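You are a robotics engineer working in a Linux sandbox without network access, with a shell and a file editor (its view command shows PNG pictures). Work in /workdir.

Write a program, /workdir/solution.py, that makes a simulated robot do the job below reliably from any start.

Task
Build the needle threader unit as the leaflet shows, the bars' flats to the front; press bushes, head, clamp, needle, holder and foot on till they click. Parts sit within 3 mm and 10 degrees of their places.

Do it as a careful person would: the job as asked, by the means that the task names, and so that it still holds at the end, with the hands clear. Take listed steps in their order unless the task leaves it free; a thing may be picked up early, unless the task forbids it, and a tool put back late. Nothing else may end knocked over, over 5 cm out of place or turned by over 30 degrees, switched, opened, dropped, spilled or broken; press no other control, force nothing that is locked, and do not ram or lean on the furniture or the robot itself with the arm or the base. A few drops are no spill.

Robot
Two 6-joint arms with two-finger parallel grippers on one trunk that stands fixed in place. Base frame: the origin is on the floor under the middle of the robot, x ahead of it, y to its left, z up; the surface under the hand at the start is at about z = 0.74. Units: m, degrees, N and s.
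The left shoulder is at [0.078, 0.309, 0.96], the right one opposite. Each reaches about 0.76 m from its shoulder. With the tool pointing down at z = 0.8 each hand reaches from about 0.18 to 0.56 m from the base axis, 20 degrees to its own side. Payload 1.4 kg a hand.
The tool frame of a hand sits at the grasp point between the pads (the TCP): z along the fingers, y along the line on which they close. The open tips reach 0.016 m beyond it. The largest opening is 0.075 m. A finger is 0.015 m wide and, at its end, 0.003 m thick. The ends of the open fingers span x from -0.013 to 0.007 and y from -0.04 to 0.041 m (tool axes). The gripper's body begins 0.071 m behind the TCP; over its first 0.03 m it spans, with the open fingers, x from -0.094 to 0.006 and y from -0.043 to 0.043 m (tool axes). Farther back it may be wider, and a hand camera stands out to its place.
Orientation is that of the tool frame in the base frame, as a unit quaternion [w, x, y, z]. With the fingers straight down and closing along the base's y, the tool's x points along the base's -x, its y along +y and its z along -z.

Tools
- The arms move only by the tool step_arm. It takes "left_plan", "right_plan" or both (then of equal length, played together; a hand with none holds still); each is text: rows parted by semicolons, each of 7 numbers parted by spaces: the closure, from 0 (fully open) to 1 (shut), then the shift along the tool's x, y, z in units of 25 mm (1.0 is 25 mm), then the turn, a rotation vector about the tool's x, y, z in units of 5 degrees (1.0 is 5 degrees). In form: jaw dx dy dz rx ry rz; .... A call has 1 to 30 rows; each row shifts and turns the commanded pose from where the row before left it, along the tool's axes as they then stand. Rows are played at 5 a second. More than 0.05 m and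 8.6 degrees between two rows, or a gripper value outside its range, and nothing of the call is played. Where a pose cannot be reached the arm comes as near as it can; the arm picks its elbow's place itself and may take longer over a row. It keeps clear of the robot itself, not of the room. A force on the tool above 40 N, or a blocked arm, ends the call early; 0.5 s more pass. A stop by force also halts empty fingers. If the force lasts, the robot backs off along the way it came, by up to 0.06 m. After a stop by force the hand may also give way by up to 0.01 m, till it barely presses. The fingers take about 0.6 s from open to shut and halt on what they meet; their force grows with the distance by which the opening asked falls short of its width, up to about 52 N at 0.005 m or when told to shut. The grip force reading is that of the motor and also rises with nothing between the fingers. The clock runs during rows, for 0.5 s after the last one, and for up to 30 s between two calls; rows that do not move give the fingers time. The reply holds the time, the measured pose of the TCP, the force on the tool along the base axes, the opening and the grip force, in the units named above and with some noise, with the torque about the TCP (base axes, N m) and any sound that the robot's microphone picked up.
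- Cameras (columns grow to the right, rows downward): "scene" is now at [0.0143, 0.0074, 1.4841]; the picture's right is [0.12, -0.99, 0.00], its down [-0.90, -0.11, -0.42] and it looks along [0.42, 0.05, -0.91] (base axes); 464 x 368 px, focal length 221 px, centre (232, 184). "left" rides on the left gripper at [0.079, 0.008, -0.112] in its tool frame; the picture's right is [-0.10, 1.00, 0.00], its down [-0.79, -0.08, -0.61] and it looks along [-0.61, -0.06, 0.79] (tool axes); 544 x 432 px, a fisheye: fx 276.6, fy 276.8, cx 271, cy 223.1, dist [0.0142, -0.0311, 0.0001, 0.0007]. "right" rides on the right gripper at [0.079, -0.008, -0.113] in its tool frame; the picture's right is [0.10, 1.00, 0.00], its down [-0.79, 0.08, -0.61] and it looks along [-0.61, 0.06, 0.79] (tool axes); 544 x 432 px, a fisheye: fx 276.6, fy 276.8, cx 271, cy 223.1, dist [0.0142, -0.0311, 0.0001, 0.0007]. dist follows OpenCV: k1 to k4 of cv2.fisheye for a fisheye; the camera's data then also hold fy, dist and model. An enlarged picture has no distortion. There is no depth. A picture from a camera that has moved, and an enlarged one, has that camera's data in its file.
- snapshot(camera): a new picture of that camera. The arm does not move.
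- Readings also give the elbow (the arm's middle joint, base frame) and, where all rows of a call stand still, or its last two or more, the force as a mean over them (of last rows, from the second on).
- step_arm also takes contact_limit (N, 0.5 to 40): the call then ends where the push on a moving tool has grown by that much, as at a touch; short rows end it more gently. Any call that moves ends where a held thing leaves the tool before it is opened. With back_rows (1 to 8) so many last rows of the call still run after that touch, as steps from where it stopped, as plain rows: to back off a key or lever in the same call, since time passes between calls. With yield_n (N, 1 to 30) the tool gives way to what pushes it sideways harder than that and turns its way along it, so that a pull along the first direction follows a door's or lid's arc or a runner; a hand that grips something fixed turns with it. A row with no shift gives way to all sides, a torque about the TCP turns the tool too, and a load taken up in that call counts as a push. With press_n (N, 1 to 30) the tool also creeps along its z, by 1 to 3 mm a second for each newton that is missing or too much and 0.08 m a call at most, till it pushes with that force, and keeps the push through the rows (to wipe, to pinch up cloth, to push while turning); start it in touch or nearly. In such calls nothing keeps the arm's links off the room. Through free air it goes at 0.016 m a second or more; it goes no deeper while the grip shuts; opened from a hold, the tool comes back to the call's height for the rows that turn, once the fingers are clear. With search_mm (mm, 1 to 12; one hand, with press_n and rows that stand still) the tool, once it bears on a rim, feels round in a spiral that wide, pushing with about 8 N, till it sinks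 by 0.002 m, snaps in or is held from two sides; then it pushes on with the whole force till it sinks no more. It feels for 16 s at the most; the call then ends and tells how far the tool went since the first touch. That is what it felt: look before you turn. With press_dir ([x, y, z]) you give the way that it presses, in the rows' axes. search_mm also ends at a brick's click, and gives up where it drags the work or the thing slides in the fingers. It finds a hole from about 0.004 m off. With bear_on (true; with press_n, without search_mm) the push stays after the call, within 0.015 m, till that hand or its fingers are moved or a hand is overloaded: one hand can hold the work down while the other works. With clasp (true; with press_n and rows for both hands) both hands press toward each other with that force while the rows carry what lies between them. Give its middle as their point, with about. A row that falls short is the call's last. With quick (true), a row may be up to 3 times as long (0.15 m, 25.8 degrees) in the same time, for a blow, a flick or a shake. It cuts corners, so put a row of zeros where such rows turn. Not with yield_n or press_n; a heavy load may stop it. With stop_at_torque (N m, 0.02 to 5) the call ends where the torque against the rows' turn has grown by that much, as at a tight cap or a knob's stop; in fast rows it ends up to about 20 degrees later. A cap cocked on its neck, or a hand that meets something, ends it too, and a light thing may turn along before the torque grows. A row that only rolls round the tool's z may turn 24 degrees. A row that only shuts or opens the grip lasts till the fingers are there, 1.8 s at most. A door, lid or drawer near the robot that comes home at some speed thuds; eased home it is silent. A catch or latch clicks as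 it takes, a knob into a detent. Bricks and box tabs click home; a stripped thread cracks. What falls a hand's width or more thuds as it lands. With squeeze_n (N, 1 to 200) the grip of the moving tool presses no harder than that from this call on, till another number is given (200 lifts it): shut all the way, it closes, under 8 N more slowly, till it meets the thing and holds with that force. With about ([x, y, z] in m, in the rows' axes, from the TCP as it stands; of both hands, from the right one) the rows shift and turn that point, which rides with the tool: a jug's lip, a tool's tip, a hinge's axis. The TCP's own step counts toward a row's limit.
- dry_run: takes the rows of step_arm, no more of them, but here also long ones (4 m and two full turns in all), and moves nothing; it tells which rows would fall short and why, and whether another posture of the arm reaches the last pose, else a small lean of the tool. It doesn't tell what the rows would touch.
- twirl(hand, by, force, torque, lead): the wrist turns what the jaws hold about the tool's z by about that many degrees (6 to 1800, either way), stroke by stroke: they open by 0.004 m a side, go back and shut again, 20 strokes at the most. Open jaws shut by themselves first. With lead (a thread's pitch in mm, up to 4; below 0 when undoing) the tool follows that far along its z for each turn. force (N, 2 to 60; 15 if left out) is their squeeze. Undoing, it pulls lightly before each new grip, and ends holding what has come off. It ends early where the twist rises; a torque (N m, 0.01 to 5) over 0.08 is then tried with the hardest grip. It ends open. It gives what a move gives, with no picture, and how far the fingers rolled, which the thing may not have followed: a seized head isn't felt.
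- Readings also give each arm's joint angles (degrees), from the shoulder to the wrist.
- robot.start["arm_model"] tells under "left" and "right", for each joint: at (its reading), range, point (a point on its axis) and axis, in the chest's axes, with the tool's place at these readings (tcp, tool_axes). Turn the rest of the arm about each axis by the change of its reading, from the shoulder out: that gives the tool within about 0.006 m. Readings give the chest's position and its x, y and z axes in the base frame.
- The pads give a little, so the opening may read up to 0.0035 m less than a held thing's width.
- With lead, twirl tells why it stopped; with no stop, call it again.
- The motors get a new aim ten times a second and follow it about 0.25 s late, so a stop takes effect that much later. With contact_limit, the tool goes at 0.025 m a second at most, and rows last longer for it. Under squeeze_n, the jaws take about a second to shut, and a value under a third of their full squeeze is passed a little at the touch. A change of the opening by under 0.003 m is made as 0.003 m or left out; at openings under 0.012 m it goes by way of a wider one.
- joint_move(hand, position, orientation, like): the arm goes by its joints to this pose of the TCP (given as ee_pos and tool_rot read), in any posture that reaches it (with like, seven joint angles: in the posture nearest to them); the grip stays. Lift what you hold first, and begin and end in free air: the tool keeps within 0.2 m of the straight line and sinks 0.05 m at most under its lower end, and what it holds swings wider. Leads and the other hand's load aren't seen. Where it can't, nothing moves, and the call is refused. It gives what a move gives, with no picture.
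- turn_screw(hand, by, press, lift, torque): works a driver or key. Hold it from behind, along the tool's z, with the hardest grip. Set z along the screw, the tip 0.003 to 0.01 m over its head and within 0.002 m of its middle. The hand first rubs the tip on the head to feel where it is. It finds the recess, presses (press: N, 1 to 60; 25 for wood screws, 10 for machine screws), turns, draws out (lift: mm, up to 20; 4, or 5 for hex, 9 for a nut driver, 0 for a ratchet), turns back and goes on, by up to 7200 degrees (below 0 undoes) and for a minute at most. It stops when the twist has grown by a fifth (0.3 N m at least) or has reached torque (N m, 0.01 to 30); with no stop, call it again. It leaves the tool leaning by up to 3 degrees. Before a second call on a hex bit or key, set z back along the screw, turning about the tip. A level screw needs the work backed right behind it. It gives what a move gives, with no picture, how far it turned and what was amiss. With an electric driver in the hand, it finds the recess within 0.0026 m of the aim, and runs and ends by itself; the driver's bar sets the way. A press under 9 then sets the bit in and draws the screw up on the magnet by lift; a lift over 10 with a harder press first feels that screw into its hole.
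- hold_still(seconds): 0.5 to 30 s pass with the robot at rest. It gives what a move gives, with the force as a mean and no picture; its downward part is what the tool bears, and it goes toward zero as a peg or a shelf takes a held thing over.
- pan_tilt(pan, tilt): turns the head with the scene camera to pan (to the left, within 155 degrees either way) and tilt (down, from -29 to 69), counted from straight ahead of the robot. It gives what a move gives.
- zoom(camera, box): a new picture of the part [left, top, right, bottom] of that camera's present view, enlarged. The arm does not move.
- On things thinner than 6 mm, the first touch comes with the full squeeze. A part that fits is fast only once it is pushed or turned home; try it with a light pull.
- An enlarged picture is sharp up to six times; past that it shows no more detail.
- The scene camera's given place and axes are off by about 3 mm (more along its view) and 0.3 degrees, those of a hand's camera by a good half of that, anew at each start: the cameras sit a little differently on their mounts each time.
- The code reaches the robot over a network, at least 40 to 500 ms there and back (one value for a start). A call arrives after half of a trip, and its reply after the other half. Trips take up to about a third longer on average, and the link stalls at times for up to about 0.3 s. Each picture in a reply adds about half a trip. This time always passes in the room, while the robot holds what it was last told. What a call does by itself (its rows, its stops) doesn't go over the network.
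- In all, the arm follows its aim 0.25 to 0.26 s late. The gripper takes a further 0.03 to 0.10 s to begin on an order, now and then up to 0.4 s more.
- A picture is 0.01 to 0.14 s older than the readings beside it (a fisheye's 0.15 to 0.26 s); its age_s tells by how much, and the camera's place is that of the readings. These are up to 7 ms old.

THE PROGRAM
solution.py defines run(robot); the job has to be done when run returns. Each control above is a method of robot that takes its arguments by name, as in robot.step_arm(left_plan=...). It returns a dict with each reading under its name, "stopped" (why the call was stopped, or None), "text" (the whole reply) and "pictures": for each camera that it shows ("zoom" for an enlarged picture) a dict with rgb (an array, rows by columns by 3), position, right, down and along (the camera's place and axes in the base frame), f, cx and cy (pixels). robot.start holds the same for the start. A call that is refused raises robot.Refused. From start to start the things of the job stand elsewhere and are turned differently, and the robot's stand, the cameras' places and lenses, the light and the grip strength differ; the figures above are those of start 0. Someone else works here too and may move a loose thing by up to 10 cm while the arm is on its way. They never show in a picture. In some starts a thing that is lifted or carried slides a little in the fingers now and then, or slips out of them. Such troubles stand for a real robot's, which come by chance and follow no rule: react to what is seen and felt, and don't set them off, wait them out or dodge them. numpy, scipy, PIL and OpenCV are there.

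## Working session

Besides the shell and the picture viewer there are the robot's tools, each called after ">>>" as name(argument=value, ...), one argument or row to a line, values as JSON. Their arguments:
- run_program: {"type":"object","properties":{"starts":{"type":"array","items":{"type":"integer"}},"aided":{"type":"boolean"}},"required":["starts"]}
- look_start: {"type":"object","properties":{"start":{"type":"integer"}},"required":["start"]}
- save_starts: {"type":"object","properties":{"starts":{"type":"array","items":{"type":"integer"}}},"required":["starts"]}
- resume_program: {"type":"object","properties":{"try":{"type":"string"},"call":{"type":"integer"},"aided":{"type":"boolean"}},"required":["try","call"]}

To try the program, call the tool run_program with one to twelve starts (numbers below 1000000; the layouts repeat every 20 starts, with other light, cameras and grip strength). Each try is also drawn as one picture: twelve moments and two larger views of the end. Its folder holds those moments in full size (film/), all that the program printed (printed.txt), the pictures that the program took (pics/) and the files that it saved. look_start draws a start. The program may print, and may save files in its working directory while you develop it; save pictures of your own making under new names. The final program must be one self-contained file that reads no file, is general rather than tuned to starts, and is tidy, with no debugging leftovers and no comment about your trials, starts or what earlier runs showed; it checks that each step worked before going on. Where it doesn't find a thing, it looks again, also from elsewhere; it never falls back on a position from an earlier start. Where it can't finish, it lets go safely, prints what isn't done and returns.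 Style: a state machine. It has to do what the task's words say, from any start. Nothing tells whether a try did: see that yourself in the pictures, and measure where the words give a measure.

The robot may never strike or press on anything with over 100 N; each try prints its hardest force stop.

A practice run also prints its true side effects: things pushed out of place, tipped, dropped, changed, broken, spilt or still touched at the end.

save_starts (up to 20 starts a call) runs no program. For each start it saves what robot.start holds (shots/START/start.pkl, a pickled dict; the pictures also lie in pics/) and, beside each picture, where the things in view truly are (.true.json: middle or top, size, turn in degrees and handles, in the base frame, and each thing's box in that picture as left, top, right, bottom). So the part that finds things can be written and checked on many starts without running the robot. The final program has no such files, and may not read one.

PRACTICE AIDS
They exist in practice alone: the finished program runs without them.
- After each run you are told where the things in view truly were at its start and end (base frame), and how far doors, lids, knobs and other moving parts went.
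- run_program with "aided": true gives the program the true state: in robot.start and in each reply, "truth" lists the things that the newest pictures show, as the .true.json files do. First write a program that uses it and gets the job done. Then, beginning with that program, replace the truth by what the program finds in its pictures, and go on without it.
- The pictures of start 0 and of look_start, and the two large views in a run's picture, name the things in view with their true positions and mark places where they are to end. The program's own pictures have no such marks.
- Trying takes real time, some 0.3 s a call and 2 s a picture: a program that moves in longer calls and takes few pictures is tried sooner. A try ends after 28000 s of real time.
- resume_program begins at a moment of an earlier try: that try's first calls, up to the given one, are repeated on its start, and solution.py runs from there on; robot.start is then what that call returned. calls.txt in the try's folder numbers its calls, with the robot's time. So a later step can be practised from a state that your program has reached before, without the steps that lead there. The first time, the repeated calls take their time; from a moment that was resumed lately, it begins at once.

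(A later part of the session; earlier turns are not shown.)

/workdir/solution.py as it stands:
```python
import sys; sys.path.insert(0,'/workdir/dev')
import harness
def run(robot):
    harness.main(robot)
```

>>> run_program(
  starts=[521,522,523,524,525,526,527,530,533,528,535,539],
  aided=true,
)

```text
start 521: the program ran to its end; ended at 1556 s after 729 calls; force stops 0; side effects: none; picture: runs/054_start521/film.png
truly, at the start (base frame, m): threader shaft middle [0.47, 0.24, 0.812], turned -90.0 degrees; needle bar middle [0.471, -0.03, 0.818], turned -90.0 degrees; presser bar middle [0.471, -0.095, 0.835], turned -90.0 degrees; oil ring middle [0.4, -0.03, 0.764], turned -90.0 degrees; presser spring middle [0.4, -0.095, 0.778], turned -90.0 degrees; presser collar middle [0.4, -0.16, 0.765], turned -90.0 degrees; return spring middle [0.47, 0.305, 0.772], turned -90.0 degrees; threader lever middle [0.4, 0.255, 0.766], turned -90.0 degrees; stop collar middle [0.4, 0.33, 0.765], turned -90.0 degrees; bronze bush middle [0.474, 0.376, 0.761], turned 26.0 degrees; bronze bush middle [0.496, 0.277, 0.761], turned 84.0 degrees; threader head middle [0.344, 0.236, 0.767], turned -90.0 degrees; needle clamp middle [0.34, -0.036, 0.77], turned -90.0 degrees; foot holder middle [0.338, -0.095, 0.771], turned -90.0 degrees; zigzag foot middle [0.335, -0.16, 0.765], turned -90.0 degrees; head frame middle [0.4, 0.105, 0.818], turned -90.0 degrees
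truly, at the end (base frame, m): threader shaft middle [0.393, 0.121, 0.838], turned -90.0 degrees; needle bar middle [0.399, 0.093, 0.844], turned -90.0 degrees; presser bar middle [0.417, 0.093, 0.861], turned -90.0 degrees; oil ring middle [0.398, 0.093, 0.861], turned -46.0 degrees; presser spring middle [0.417, 0.093, 0.874], turned -44.0 degrees; presser collar middle [0.417, 0.093, 0.895], turned -75.0 degrees; return spring middle [0.392, 0.121, 0.86], turned 179.0 degrees; threader lever middle [0.392, 0.136, 0.876], turned -92.0 degrees; stop collar middle [0.392, 0.122, 0.883], turned -152.0 degrees; bronze bush middle [0.417, 0.093, 0.849], turned -16.0 degrees; bronze bush middle [0.398, 0.093, 0.849], turned 24.0 degrees; threader head middle [0.397, 0.118, 0.893], turned -88.0 degrees; needle clamp middle [0.398, 0.087, 0.91], turned -89.0 degrees; machine needle middle [0.398, 0.093, 0.931], turned -90.0 degrees; foot holder middle [0.415, 0.093, 0.944], turned -91.0 degrees; zigzag foot middle [0.403, 0.093, 0.952], turned -90.0 degrees
All parts are fitted.

start 522: the program ran to its end; ended at 1506 s after 695 calls; force stops 0; side effects: none; picture: runs/054_start522/film.png
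truly, at the start (base frame, m): threader shaft middle [0.52, 0.19, 0.812], turned -90.0 degrees; needle bar middle [0.521, -0.08, 0.818], turned -90.0 degrees; presser bar middle [0.521, -0.145, 0.835], turned -90.0 degrees; oil ring middle [0.45, -0.08, 0.764], turned -90.0 degrees; presser spring middle [0.45, -0.145, 0.778], turned -90.0 degrees; presser collar middle [0.45, -0.21, 0.765], turned -90.0 degrees; return spring middle [0.52, 0.255, 0.772], turned -90.0 degrees; threader lever middle [0.45, 0.205, 0.766], turned -90.0 degrees; stop collar middle [0.45, 0.28, 0.765], turned -90.0 degrees; bronze bush middle [0.574, 0.284, 0.761], turned 59.0 degrees; bronze bush middle [0.379, 0.267, 0.761], turned -52.0 degrees; threader head middle [0.395, 0.186, 0.767], turned -90.0 degrees; needle clamp middle [0.39, -0.086, 0.77], turned -90.0 degrees; foot holder middle [0.388, -0.145, 0.771], turned -90.0 degrees; zigzag foot middle [0.385, -0.21, 0.765], turned -90.0 degrees; head frame middle [0.45, 0.055, 0.818], turned -90.0 degrees
truly, at the end (base frame, m): threader shaft middle [0.442, 0.071, 0.838], turned -92.0 degrees; needle bar middle [0.449, 0.043, 0.844], turned -91.0 degrees; presser bar middle [0.467, 0.043, 0.861], turned -89.0 degrees; oil ring middle [0.448, 0.043, 0.861], turned -104.0 degrees; presser spring middle [0.467, 0.043, 0.874], turned -45.0 degrees; return spring middle [0.442, 0.071, 0.86], turned 179.0 degrees; threader lever middle [0.442, 0.086, 0.876], turned -92.0 degrees; stop collar middle [0.442, 0.071, 0.883], turned -135.0 degrees; bronze bush middle [0.467, 0.043, 0.849], turned 28.0 degrees; bronze bush middle [0.448, 0.043, 0.849], turned -83.0 degrees; threader head middle [0.446, 0.068, 0.893], turned -89.0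 degrees; needle clamp middle [0.448, 0.036, 0.91], turned -90.0 degrees; machine needle middle [0.448, 0.043, 0.931], turned -89.0 degrees; foot holder middle [0.465, 0.043, 0.944], turned -89.0 degrees; zigzag foot middle [0.453, 0.043, 0.952], turned -90.0 degrees
All parts are fitted.

start 523: the program ran to its end; ended at 1351 s after 716 calls; force stops 0; side effects: none; picture: runs/054_start523/film.png
truly, at the start (base frame, m): threader shaft middle [0.42, 0.09, 0.812], turned -90.0 degrees; needle bar middle [0.421, -0.18, 0.818], turned -90.0 degrees; presser bar middle [0.421, -0.245, 0.835], turned -90.0 degrees; oil ring middle [0.35, -0.18, 0.764], turned -90.0 degrees; presser spring middle [0.35, -0.245, 0.778], turned -90.0 degrees; presser collar middle [0.35, -0.31, 0.765], turned -90.0 degrees; return spring middle [0.42, 0.155, 0.772], turned -90.0 degrees; threader lever middle [0.35, 0.105, 0.766], turned -90.0 degrees; stop collar middle [0.35, 0.18, 0.765], turned -90.0 degrees; bronze bush middle [0.418, 0.056, 0.761], turned -30.0 degrees; bronze bush middle [0.458, 0.168, 0.761], turned -81.0 degrees; threader head middle [0.294, 0.086, 0.767], turned -90.0 degrees; needle clamp middle [0.29, -0.186, 0.77], turned -90.0 degrees; foot holder middle [0.288, -0.245, 0.771], turned -90.0 degrees; zigzag foot middle [0.285, -0.31, 0.765], turned -90.0 degrees; head frame middle [0.35, -0.045, 0.818], turned -90.0 degrees
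truly, at the end (base frame, m): threader shaft middle [0.343, -0.029, 0.838], turned -91.0 degrees; needle bar middle [0.349, -0.057, 0.844], turned -90.0 degrees; presser bar middle [0.367, -0.057, 0.861], turned -89.0 degrees; oil ring middle [0.348, -0.057, 0.861], turned -104.0 degrees; presser spring middle [0.367, -0.057, 0.874], turned -91.0 degrees; presser collar middle [0.367, -0.057, 0.895], turned -77.0 degrees; return spring middle [0.342, -0.029, 0.86], turned -164.0 degrees; threader lever middle [0.342, -0.014, 0.876], turned -91.0 degrees; stop collar middle [0.342, -0.028, 0.883], turned -107.0 degrees; bronze bush middle [0.367, -0.057, 0.849], turned 105.0 degrees; bronze bush middle [0.348, -0.057, 0.849], turned -93.0 degrees; threader head middle [0.347, -0.032, 0.893], turned -90.0 degrees; needle clamp middle [0.348, -0.063, 0.91], turned -90.0 degrees; machine needle middle [0.348, -0.057, 0.931], turned -90.0 degrees; foot holder middle [0.364, -0.057, 0.944], turned -89.0 degrees; zigzag foot middle [0.353, -0.057, 0.952], turned -90.0 degrees
All parts are fitted.

start 524: the program ran to its end; ended at 1382 s after 691 calls; force stops 0; side effects: none; picture: runs/054_start524/film.png
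truly, at the start (base frame, m): threader shaft middle [0.57, 0.24, 0.812], turned -90.0 degrees; needle bar middle [0.571, -0.03, 0.818], turned -90.0 degrees; presser bar middle [0.571, -0.095, 0.835], turned -90.0 degrees; oil ring middle [0.5, -0.03, 0.764], turned -90.0 degrees; presser spring middle [0.5, -0.095, 0.778], turned -90.0 degrees; presser collar middle [0.5, -0.16, 0.765], turned -90.0 degrees; return spring middle [0.57, 0.305, 0.772], turned -90.0 degrees; threader lever middle [0.5, 0.255, 0.766], turned -90.0 degrees; stop collar middle [0.5, 0.33, 0.765], turned -90.0 degrees; bronze bush middle [0.55, 0.357, 0.761], turned -161.0 degrees; bronze bush middle [0.403, 0.009, 0.761], turned -150.0 degrees; threader head middle [0.445, 0.236, 0.767], turned -90.0 degrees; needle clamp middle [0.44, -0.036, 0.77], turned -90.0 degrees; foot holder middle [0.438, -0.095, 0.771], turned -90.0 degrees; zigzag foot middle [0.435, -0.16, 0.765], turned -90.0 degrees; head frame middle [0.5, 0.105, 0.818], turned -90.0 degrees
truly, at the end (base frame, m): threader shaft middle [0.492, 0.121, 0.838], turned -90.0 degrees; needle bar middle [0.499, 0.093, 0.844], turned -89.0 degrees; presser bar middle [0.517, 0.093, 0.861], turned -90.0 degrees; oil ring middle [0.498, 0.093, 0.861], turned -60.0 degrees; presser spring middle [0.517, 0.093, 0.874], turned -45.0 degrees; presser collar middle [0.517, 0.093, 0.895], turned -56.0 degrees; return spring middle [0.491, 0.121, 0.86], turned -180.0 degrees; threader lever middle [0.492, 0.136, 0.876], turned -92.0 degrees; stop collar middle [0.491, 0.121, 0.883], turned -137.0 degrees; bronze bush middle [0.498, 0.093, 0.849], turned 159.0 degrees; bronze bush middle [0.517, 0.093, 0.849], turned -122.0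 degrees; threader head middle [0.496, 0.118, 0.893], turned -90.0 degrees; needle clamp middle [0.498, 0.086, 0.91], turned -90.0 degrees; machine needle middle [0.498, 0.093, 0.931], turned -92.0 degrees; foot holder middle [0.515, 0.093, 0.944], turned -90.0 degrees; zigzag foot middle [0.503, 0.093, 0.953], turned -90.0 degrees
All parts are fitted.

start 525: the program ran to its end; ended at 1372 s after 716 calls; force stops 0; side effects: none; picture: runs/054_start525/film.png
truly, at the start (base frame, m): threader shaft middle [0.47, 0.14, 0.812], turned -90.0 degrees; needle bar middle [0.471, -0.13, 0.818], turned -90.0 degrees; presser bar middle [0.471, -0.195, 0.835], turned -90.0 degrees; oil ring middle [0.4, -0.13, 0.764], turned -90.0 degrees; presser spring middle [0.4, -0.195, 0.778], turned -90.0 degrees; presser collar middle [0.4, -0.26, 0.765], turned -90.0 degrees; return spring middle [0.47, 0.205, 0.772], turned -90.0 degrees; threader lever middle [0.4, 0.155, 0.766], turned -90.0 degrees; stop collar middle [0.4, 0.23, 0.765], turned -90.0 degrees; bronze bush middle [0.231, 0.145, 0.761], turned -23.0 degrees; bronze bush middle [0.523, 0.094, 0.761], turned 126.0 degrees; threader head middle [0.345, 0.136, 0.767], turned -90.0 degrees; needle clamp middle [0.34, -0.136, 0.77], turned -90.0 degrees; foot holder middle [0.338, -0.195, 0.771], turned -90.0 degrees; zigzag foot middle [0.335, -0.26, 0.765], turned -90.0 degrees; head frame middle [0.4, 0.005, 0.818], turned -90.0 degrees
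truly, at the end (base frame, m): threader shaft middle [0.392, 0.021, 0.838], turned -92.0 degrees; needle bar middle [0.399, -0.007, 0.844], turned -90.0 degrees; presser bar middle [0.417, -0.007, 0.861], turned -90.0 degrees; oil ring middle [0.398, -0.007, 0.861], turned -104.0 degrees; presser spring middle [0.418, -0.007, 0.874], turned -105.0 degrees; presser collar middle [0.417, -0.007, 0.895], turned -74.0 degrees; return spring middle [0.392, 0.021, 0.86], turned -163.0 degrees; threader lever middle [0.392, 0.036, 0.876], turned -92.0 degrees; stop collar middle [0.391, 0.021, 0.883], turned -125.0 degrees; bronze bush middle [0.417, -0.007, 0.849], turned -82.0 degrees; bronze bush middle [0.398, -0.007, 0.849], turned 127.0 degrees; threader head middle [0.396, 0.017, 0.893], turned -89.0 degrees; needle clamp middle [0.398, -0.014, 0.91], turned -90.0 degrees; machine needle middle [0.398, -0.007, 0.931], turned -89.0 degrees; foot holder middle [0.415, -0.007, 0.944], turned -88.0 degrees; zigzag foot middle [0.403, -0.007, 0.952], turned -90.0 degrees
All parts are fitted.

start 526: the program ran to its end; ended at 1368 s after 758 calls; force stops 0; side effects: none; picture: runs/054_start526/film.png
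truly, at the start (base frame, m): threader shaft middle [0.47, 0.24, 0.812], turned -90.0 degrees; needle bar middle [0.471, -0.03, 0.818], turned -90.0 degrees; presser bar middle [0.471, -0.095, 0.835], turned -90.0 degrees; oil ring middle [0.4, -0.03, 0.764], turned -90.0 degrees; presser spring middle [0.4, -0.095, 0.778], turned -90.0 degrees; presser collar middle [0.4, -0.16, 0.765], turned -90.0 degrees; threader lever middle [0.4, 0.255, 0.766], turned -90.0 degrees; stop collar middle [0.4, 0.33, 0.765], turned -90.0 degrees; bronze bush middle [0.37, -0.024, 0.761], turned -160.0 degrees; bronze bush middle [0.534, 0.333, 0.747], turned 63.0 degrees; threader head middle [0.345, 0.236, 0.767], turned -90.0 degrees; needle clamp middle [0.34, -0.036, 0.77], turned -90.0 degrees; foot holder middle [0.338, -0.095, 0.771], turned -90.0 degrees; zigzag foot middle [0.335, -0.16, 0.765], turned -90.0 degrees; head frame middle [0.4, 0.105, 0.818], turned -90.0 degrees; threader parts board middle [0.375, 0.105, 0.758], turned -90.0 degrees
truly, at the end (base frame, m): threader shaft middle [0.392, 0.121, 0.838], turned -90.0 degrees; needle bar middle [0.399, 0.093, 0.844], turned -90.0 degrees; presser bar middle [0.417, 0.093, 0.861], turned -90.0 degrees; oil ring middle [0.398, 0.093, 0.861], turned -44.0 degrees; presser spring middle [0.417, 0.093, 0.874], turned -30.0 degrees; presser collar middle [0.417, 0.093, 0.895], turned -61.0 degrees; return spring middle [0.391, 0.121, 0.86], turned 178.0 degrees; threader lever middle [0.392, 0.136, 0.876], turned -93.0 degrees; stop collar middle [0.391, 0.121, 0.883], turned -145.0 degrees; bronze bush middle [0.417, 0.093, 0.849], turned -145.0 degrees; bronze bush middle [0.398, 0.093, 0.849], turned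 -6.0 degrees; threader head middle [0.396, 0.117, 0.893], turned -90.0 degrees; needle clamp middle [0.398, 0.087, 0.91], turned -90.0 degrees; machine needle middle [0.398, 0.093, 0.931], turned -90.0 degrees; foot holder middle [0.414, 0.093, 0.944], turned -90.0 degrees; zigzag foot middle [0.403, 0.093, 0.952], turned -90.0 degrees
All parts are fitted.

start 527: the program ran to its end; ended at 1432 s after 776 calls; force stops 0; side effects: none; picture: runs/054_start527/film.png
truly, at the start (base frame, m): threader shaft middle [0.52, 0.14, 0.812], turned -90.0 degrees; needle bar middle [0.521, -0.13, 0.818], turned -90.0 degrees; presser bar middle [0.521, -0.195, 0.835], turned -90.0 degrees; oil ring middle [0.45, -0.13, 0.764], turned -90.0 degrees; presser spring middle [0.45, -0.195, 0.778], turned -90.0 degrees; presser collar middle [0.45, -0.26, 0.765], turned -90.0 degrees; threader lever middle [0.45, 0.155, 0.766], turned -90.0 degrees; stop collar middle [0.45, 0.23, 0.765], turned -90.0 degrees; bronze bush middle [0.306, 0.222, 0.761], turned -97.0 degrees; bronze bush middle [0.289, 0.058, 0.761], turned 149.0 degrees; threader head middle [0.394, 0.136, 0.767], turned -90.0 degrees; needle clamp middle [0.39, -0.136, 0.77], turned -90.0 degrees; foot holder middle [0.388, -0.195, 0.771], turned -90.0 degrees; zigzag foot middle [0.385, -0.26, 0.765], turned -90.0 degrees; head frame middle [0.45, 0.005, 0.818], turned -90.0 degrees; threader parts board middle [0.425, 0.005, 0.758], turned -90.0 degrees
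truly, at the end (base frame, m): threader shaft middle [0.442, 0.021, 0.838], turned -91.0 degrees; needle bar middle [0.449, -0.007, 0.844], turned -90.0 degrees; presser bar middle [0.468, -0.007, 0.861], turned -90.0 degrees; oil ring middle [0.448, -0.007, 0.861], turned -105.0 degrees; presser spring middle [0.468, -0.007, 0.874], turned -105.0 degrees; presser collar middle [0.467, -0.007, 0.895], turned -58.0 degrees; return spring middle [0.442, 0.021, 0.86], turned -167.0 degrees; threader lever middle [0.442, 0.036, 0.876], turned -93.0 degrees; stop collar middle [0.442, 0.022, 0.883], turned -122.0 degrees; bronze bush middle [0.467, -0.007, 0.849], turned -97.0 degrees; bronze bush middle [0.448, -0.007, 0.849], turned 163.0 degrees; threader head middle [0.446, 0.018, 0.893], turned -89.0 degrees; needle clamp middle [0.448, -0.013, 0.91], turned -91.0 degrees; machine needle middle [0.448, -0.007, 0.931], turned -91.0 degrees; foot holder middle [0.465, -0.007, 0.944], turned -90.0 degrees; zigzag foot middle [0.453, -0.007, 0.952], turned -91.0 degrees
All parts are fitted.

start 530: the program ran to its end; ended at 1269 s after 701 calls; force stops 0; side effects: none; picture: runs/054_start530/film.png
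truly, at the start (base frame, m): threader shaft middle [0.52, 0.24, 0.812], turned -90.0 degrees; needle bar middle [0.521, -0.03, 0.818], turned -90.0 degrees; presser bar middle [0.521, -0.095, 0.835], turned -90.0 degrees; oil ring middle [0.45, -0.03, 0.764], turned -90.0 degrees; presser spring middle [0.45, -0.095, 0.778], turned -90.0 degrees; presser collar middle [0.45, -0.16, 0.765], turned -90.0 degrees; threader lever middle [0.45, 0.255, 0.766], turned -90.0 degrees; stop collar middle [0.45, 0.33, 0.765], turned -90.0 degrees; bronze bush middle [0.313, 0.177, 0.761], turned -65.0 degrees; bronze bush middle [0.295, 0.333, 0.761], turned 6.0 degrees; threader head middle [0.395, 0.236, 0.767], turned -90.0 degrees; needle clamp middle [0.39, -0.036, 0.77], turned -90.0 degrees; foot holder middle [0.388, -0.095, 0.771], turned -90.0 degrees; zigzag foot middle [0.385, -0.16, 0.765], turned -90.0 degrees; head frame middle [0.45, 0.105, 0.818], turned -90.0 degrees; threader parts board middle [0.425, 0.105, 0.758], turned -90.0 degrees
truly, at the end (base frame, m): threader shaft middle [0.442, 0.121, 0.838], turned -91.0 degrees; needle bar middle [0.449, 0.093, 0.844], turned -91.0 degrees; presser bar middle [0.467, 0.093, 0.861], turned -89.0 degrees; oil ring middle [0.448, 0.093, 0.861], turned -46.0 degrees; presser spring middle [0.467, 0.093, 0.874], turned -45.0 degrees; presser collar middle [0.467, 0.093, 0.895], turned -77.0 degrees; return spring middle [0.441, 0.121, 0.86], turned 179.0 degrees; threader lever middle [0.442, 0.136, 0.876], turned -92.0 degrees; stop collar middle [0.441, 0.121, 0.883], turned -136.0 degrees; bronze bush middle [0.467, 0.093, 0.849], turned -63.0 degrees; bronze bush middle [0.448, 0.093, 0.849], turned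 -49.0 degrees; threader head middle [0.446, 0.118, 0.893], turned -90.0 degrees; needle clamp middle [0.448, 0.086, 0.91], turned -89.0 degrees; machine needle middle [0.448, 0.093, 0.931], turned -90.0 degrees; foot holder middle [0.464, 0.093, 0.944], turned -90.0 degrees; zigzag foot middle [0.453, 0.093, 0.952], turned -90.0 degrees
All parts are fitted.

start 533: the program ran to its end; ended at 1491 s after 845 calls; force stops 0; side effects: none; picture: runs/054_start533/film.png
truly, at the start (base frame, m): threader shaft middle [0.42, 0.24, 0.812], turned -90.0 degrees; needle bar middle [0.421, -0.03, 0.818], turned -90.0 degrees; presser bar middle [0.421, -0.095, 0.835], turned -90.0 degrees; oil ring middle [0.35, -0.03, 0.764], turned -90.0 degrees; presser spring middle [0.35, -0.095, 0.778], turned -90.0 degrees; presser collar middle [0.35, -0.16, 0.765], turned -90.0 degrees; return spring middle [0.42, 0.305, 0.772], turned -90.0 degrees; threader lever middle [0.35, 0.255, 0.766], turned -90.0 degrees; stop collar middle [0.35, 0.33, 0.765], turned -90.0 degrees; bronze bush middle [0.507, 0.235, 0.748], turned -145.0 degrees; bronze bush middle [0.409, 0.003, 0.761], turned -22.0 degrees; threader head middle [0.294, 0.236, 0.767], turned -90.0 degrees; needle clamp middle [0.29, -0.036, 0.77], turned -90.0 degrees; machine needle middle [0.23, -0.03, 0.772], turned -90.0 degrees; foot holder middle [0.288, -0.095, 0.771], turned -90.0 degrees; zigzag foot middle [0.285, -0.16, 0.765], turned -90.0 degrees
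truly, at the end (base frame, m): threader shaft middle [0.342, 0.121, 0.838], turned -94.0 degrees; needle bar middle [0.349, 0.093, 0.844], turned -90.0 degrees; presser bar middle [0.367, 0.093, 0.861], turned -88.0 degrees; oil ring middle [0.348, 0.093, 0.861], turned -45.0 degrees; presser spring middle [0.367, 0.093, 0.874], turned -45.0 degrees; presser collar middle [0.367, 0.093, 0.895], turned -45.0 degrees; return spring middle [0.341, 0.121, 0.86], turned 180.0 degrees; threader lever middle [0.342, 0.136, 0.876], turned -92.0 degrees; stop collar middle [0.341, 0.121, 0.883], turned -134.0 degrees; bronze bush middle [0.348, 0.093, 0.849], turned -158.0 degrees; bronze bush middle [0.367, 0.093, 0.849], turned -97.0 degrees; threader head middle [0.346, 0.118, 0.893], turned -90.0 degrees; needle clamp middle [0.348, 0.087, 0.91], turned -90.0 degrees; machine needle middle [0.348, 0.093, 0.931], turned -90.0 degrees; foot holder middle [0.364, 0.093, 0.944], turned -90.0 degrees; zigzag foot middle [0.353, 0.093, 0.952], turned -90.0 degrees
All parts are fitted.

start 528: the program ran to its end; ended at 2732 s after 1265 calls; force stops 0; side effects: none; picture: runs/054_start528/film.png
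truly, at the start (base frame, m): threader shaft middle [0.57, 0.14, 0.812], turned -90.0 degrees; needle bar middle [0.571, -0.13, 0.818], turned -90.0 degrees; presser bar middle [0.571, -0.195, 0.835], turned -90.0 degrees; oil ring middle [0.5, -0.13, 0.764], turned -90.0 degrees; presser spring middle [0.5, -0.195, 0.778], turned -90.0 degrees; presser collar middle [0.5, -0.26, 0.765], turned -90.0 degrees; return spring middle [0.57, 0.205, 0.772], turned -90.0 degrees; threader lever middle [0.5, 0.155, 0.766], turned -90.0 degrees; stop collar middle [0.5, 0.23, 0.765], turned -90.0 degrees; bronze bush middle [0.635, 0.248, 0.748], turned 91.0 degrees; bronze bush middle [0.394, 0.079, 0.761], turned -95.0 degrees; threader head middle [0.444, 0.136, 0.767], turned -90.0 degrees; needle clamp middle [0.44, -0.136, 0.77], turned -90.0 degrees; foot holder middle [0.438, -0.195, 0.771], turned -90.0 degrees; zigzag foot middle [0.435, -0.26, 0.765], turned -90.0 degrees; head frame middle [0.5, 0.005, 0.818], turned -90.0 degrees
truly, at the end (base frame, m): return spring middle [0.492, 0.021, 0.86], turned -165.0 degrees; threader lever middle [0.493, 0.036, 0.876], turned -92.0 degrees; stop collar middle [0.492, 0.022, 0.883], turned -117.0 degrees; threader head middle [0.497, 0.018, 0.893], turned -89.0 degrees; needle clamp middle [0.498, -0.013, 0.91], turned -90.0 degrees; machine needle middle [0.554, -0.083, 0.754], turned 20.0 degrees; foot holder middle [0.439, -0.195, 0.771], turned -90.0 degrees; zigzag foot middle [0.435, -0.26, 0.765], turned -90.0 degrees
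grasp was cut short: the fingers closed to 0.0 mm
grasp was cut short: the fingers closed to 0.0 mm
Not done: needle, holder, foot

start 535: the program ran to its end; ended at 1577 s after 836 calls; force stops 0; side effects: none; picture: runs/054_start535/film.png
truly, at the start (base frame, m): threader shaft middle [0.42, 0.14, 0.812], turned -90.0 degrees; needle bar middle [0.421, -0.13, 0.818], turned -90.0 degrees; presser bar middle [0.421, -0.195, 0.835], turned -90.0 degrees; oil ring middle [0.35, -0.13, 0.764], turned -90.0 degrees; presser spring middle [0.35, -0.195, 0.778], turned -90.0 degrees; presser collar middle [0.35, -0.26, 0.765], turned -90.0 degrees; return spring middle [0.42, 0.205, 0.772], turned -90.0 degrees; threader lever middle [0.35, 0.155, 0.766], turned -90.0 degrees; stop collar middle [0.35, 0.23, 0.765], turned -90.0 degrees; bronze bush middle [0.486, -0.071, 0.748], turned 15.0 degrees; bronze bush middle [0.367, -0.095, 0.761], turned 57.0 degrees; threader head middle [0.294, 0.136, 0.767], turned -90.0 degrees; needle clamp middle [0.29, -0.136, 0.77], turned -90.0 degrees; foot holder middle [0.288, -0.195, 0.771], turned -90.0 degrees; zigzag foot middle [0.285, -0.26, 0.765], turned -90.0 degrees; head frame middle [0.35, 0.005, 0.818], turned -90.0 degrees
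truly, at the end (base frame, m): threader shaft middle [0.342, 0.021, 0.838], turned -91.0 degrees; needle bar middle [0.349, -0.007, 0.844], turned -90.0 degrees; presser bar middle [0.367, -0.007, 0.861], turned -90.0 degrees; oil ring middle [0.348, -0.007, 0.861], turned -103.0 degrees; presser spring middle [0.367, -0.007, 0.874], turned -104.0 degrees; presser collar middle [0.367, -0.007, 0.895], turned -90.0 degrees; return spring middle [0.342, 0.021, 0.86], turned -165.0 degrees; threader lever middle [0.342, 0.036, 0.876], turned -93.0 degrees; stop collar middle [0.342, 0.022, 0.883], turned -124.0 degrees; bronze bush middle [0.348, -0.007, 0.849], turned 41.0 degrees; bronze bush middle [0.367, -0.007, 0.849], turned 62.0 degrees; threader head middle [0.346, 0.018, 0.893], turned -89.0 degrees; needle clamp middle [0.348, -0.014, 0.91], turned -90.0 degrees; machine needle middle [0.348, -0.007, 0.931], turned -90.0 degrees; foot holder middle [0.364, -0.007, 0.944], turned -89.0 degrees; zigzag foot middle [0.353, -0.007, 0.952], turned -90.0 degrees
insert was cut short: stopped in row 7 (left hand): the held thing left the tool; the commanded pose is now the measured one
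All parts are fitted.

start 539: the program ran to its end; ended at 1372 s after 729 calls; force stops 0; side effects: none; picture: runs/054_start539/film.png
truly, at the start (base frame, m): threader shaft middle [0.57, 0.29, 0.812], turned -90.0 degrees; needle bar middle [0.571, 0.02, 0.818], turned -90.0 degrees; presser bar middle [0.571, -0.045, 0.835], turned -90.0 degrees; oil ring middle [0.5, 0.02, 0.764], turned -90.0 degrees; presser spring middle [0.5, -0.045, 0.778], turned -90.0 degrees; presser collar middle [0.5, -0.11, 0.765], turned -90.0 degrees; threader lever middle [0.5, 0.305, 0.766], turned -90.0 degrees; stop collar middle [0.5, 0.38, 0.765], turned -90.0 degrees; bronze bush middle [0.617, 0.342, 0.761], turned -171.0 degrees; bronze bush middle [0.347, 0.312, 0.761], turned -14.0 degrees; threader head middle [0.445, 0.286, 0.767], turned -90.0 degrees; needle clamp middle [0.44, 0.014, 0.77], turned -90.0 degrees; foot holder middle [0.438, -0.045, 0.771], turned -90.0 degrees; zigzag foot middle [0.435, -0.11, 0.765], turned -90.0 degrees; head frame middle [0.5, 0.155, 0.818], turned -90.0 degrees; threader parts board middle [0.475, 0.155, 0.758], turned -90.0 degrees
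truly, at the end (base frame, m): threader shaft middle [0.492, 0.171, 0.838], turned -91.0 degrees; needle bar middle [0.499, 0.143, 0.844], turned -90.0 degrees; presser bar middle [0.517, 0.143, 0.861], turned -89.0 degrees; oil ring middle [0.498, 0.143, 0.861], turned -61.0 degrees; presser spring middle [0.517, 0.143, 0.874], turned -45.0 degrees; return spring middle [0.492, 0.171, 0.86], turned -179.0 degrees; threader lever middle [0.492, 0.186, 0.876], turned -91.0 degrees; stop collar middle [0.492, 0.171, 0.883], turned -147.0 degrees; bronze bush middle [0.498, 0.143, 0.849], turned 177.0 degrees; bronze bush middle [0.517, 0.143, 0.849], turned -23.0 degrees; threader head middle [0.496, 0.168, 0.893], turned -89.0 degrees; needle clamp middle [0.498, 0.136, 0.91], turned -89.0 degrees; machine needle middle [0.498, 0.143, 0.931], turned -90.0 degrees; foot holder middle [0.515, 0.143, 0.944], turned -89.0 degrees; zigzag foot middle [0.503, 0.142, 0.953], turned -88.0 degrees
All parts are fitted.
```

```bash
cd /workdir; cp dev/v053.py solution.py; wc -l solution.py; ls runs | tail -15; python3 dev/summ.py 054 s | tail -40
```

```text
1994 solution.py
053_start517
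053_start518
053_start519
054_start521
054_start522
054_start523
054_start524
054_start525
054_start526
054_start527
054_start528
054_start530
054_start533
054_start535
054_start539
054_start521 calls 729 real 2136
   101 front bush   l29>-30/12 l-30>-30/20 l-15>-15/20 l0>0/20  c121 n23  rel@163 rel@184 <snap> rel@219
054_start522 calls 695 real 2037
   109 front bush   l0>-30/25 l-15>-15/25  c62 n12  w <snap> rel@168
054_start523 calls 716 real 1986
   105 front bush   l-15>-30/25 l-15>-30/25  c56 n10  miss_part@112 search@112 <snap>
054_start524 calls 691 real 1986
    92 front bush   l14>-30/25 l-15>-15/25  c81 n29  <snap> rel@170
054_start525 calls 716 real 2091
    89 front bush   l-29>-30/20 r30>30/20 r15>15/25  c94 n21  rel@160 <snap> rel@180
   665 foot         r0>0/27  c49 n11  w w w back_off@697 <snap>
054_start526 calls 758 real 2039
    93 front bush   l21>21/20 l0>-85/20 l-85>-78/44 l-70>-30/20 l-15>-15/16  c149 n48  rel@187 rel@220 <snap> rel@239
054_start527 calls 776 real 2138
    92 front bush   l-44>-30/25 r30>30/25 r15>15/25  c85 n13  w <snap> <pop> rel@152 <snap> rel@174
054_start528 calls 1265 real 3793
    95 front bush   l0>-30/35 l-2>-35/40 l0>-30/35  c91 n7  miss_part@102 search@102 miss_part@111 search@111 miss_part@124 search@124 miss_part@133 search@133 w w w <snap>
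   562 head         l-90>-90/45  c122 n42  w w w back_off@604 w w w back_off@619 w w w back_off@633 w w w back_off@654 w w w <snap>
   739 needle       r0>0/40 r0>0/50 r0>0/40 r0>0/50 r-3>-22/20 r-9>-22/20 l-9>31/20 l-7>31/20 l-3>-122/20 l-7>31/20  c526 n161  w w w back_off@797 w w w back_off@817 w w w back_off@838 w w w back_off@859 w w w back_off@879 w w w back_off@907 w w w back_off@924
054_start530 calls 701 real 1888
   100 front bush   l30>-30/16 l-15>-15/20  c66 n17  <snap> rel@163
054_start533 calls 845 real 2187
    47 rear bush    l0>-75/50  c84 n28  w w w back_off@110 <snap>
   131 front bush   l-60>-92/32 l-92>-92/16 l-92>-92/32 l-61>-30/16 l-15>-15/20  c142 n40  rel@208 rel@244 <snap> rel@270
   596 head         l-90>-90/25  c62 n17  w w w back_off@629 w w w <snap>
054_start535 calls 836 real 2357
    97 front bush   r15>30/20 r5>30/20 l-30>-30/16 r30>30/12  c90 n10  rel@163 <snap> rel@184
   266 shaft        l-8>-8/35  c40 n8  T:stopped in row 7 (left hand): the held thi recover@302
   341 return sprin l-15>-90/35  c156 n100  w w w back_off@430 w w w back_off@455
   745 holder       r0>0/8  c51 n5  w w w back_off@772 w w w w <snap>
054_start539 calls 729 real 2063
```

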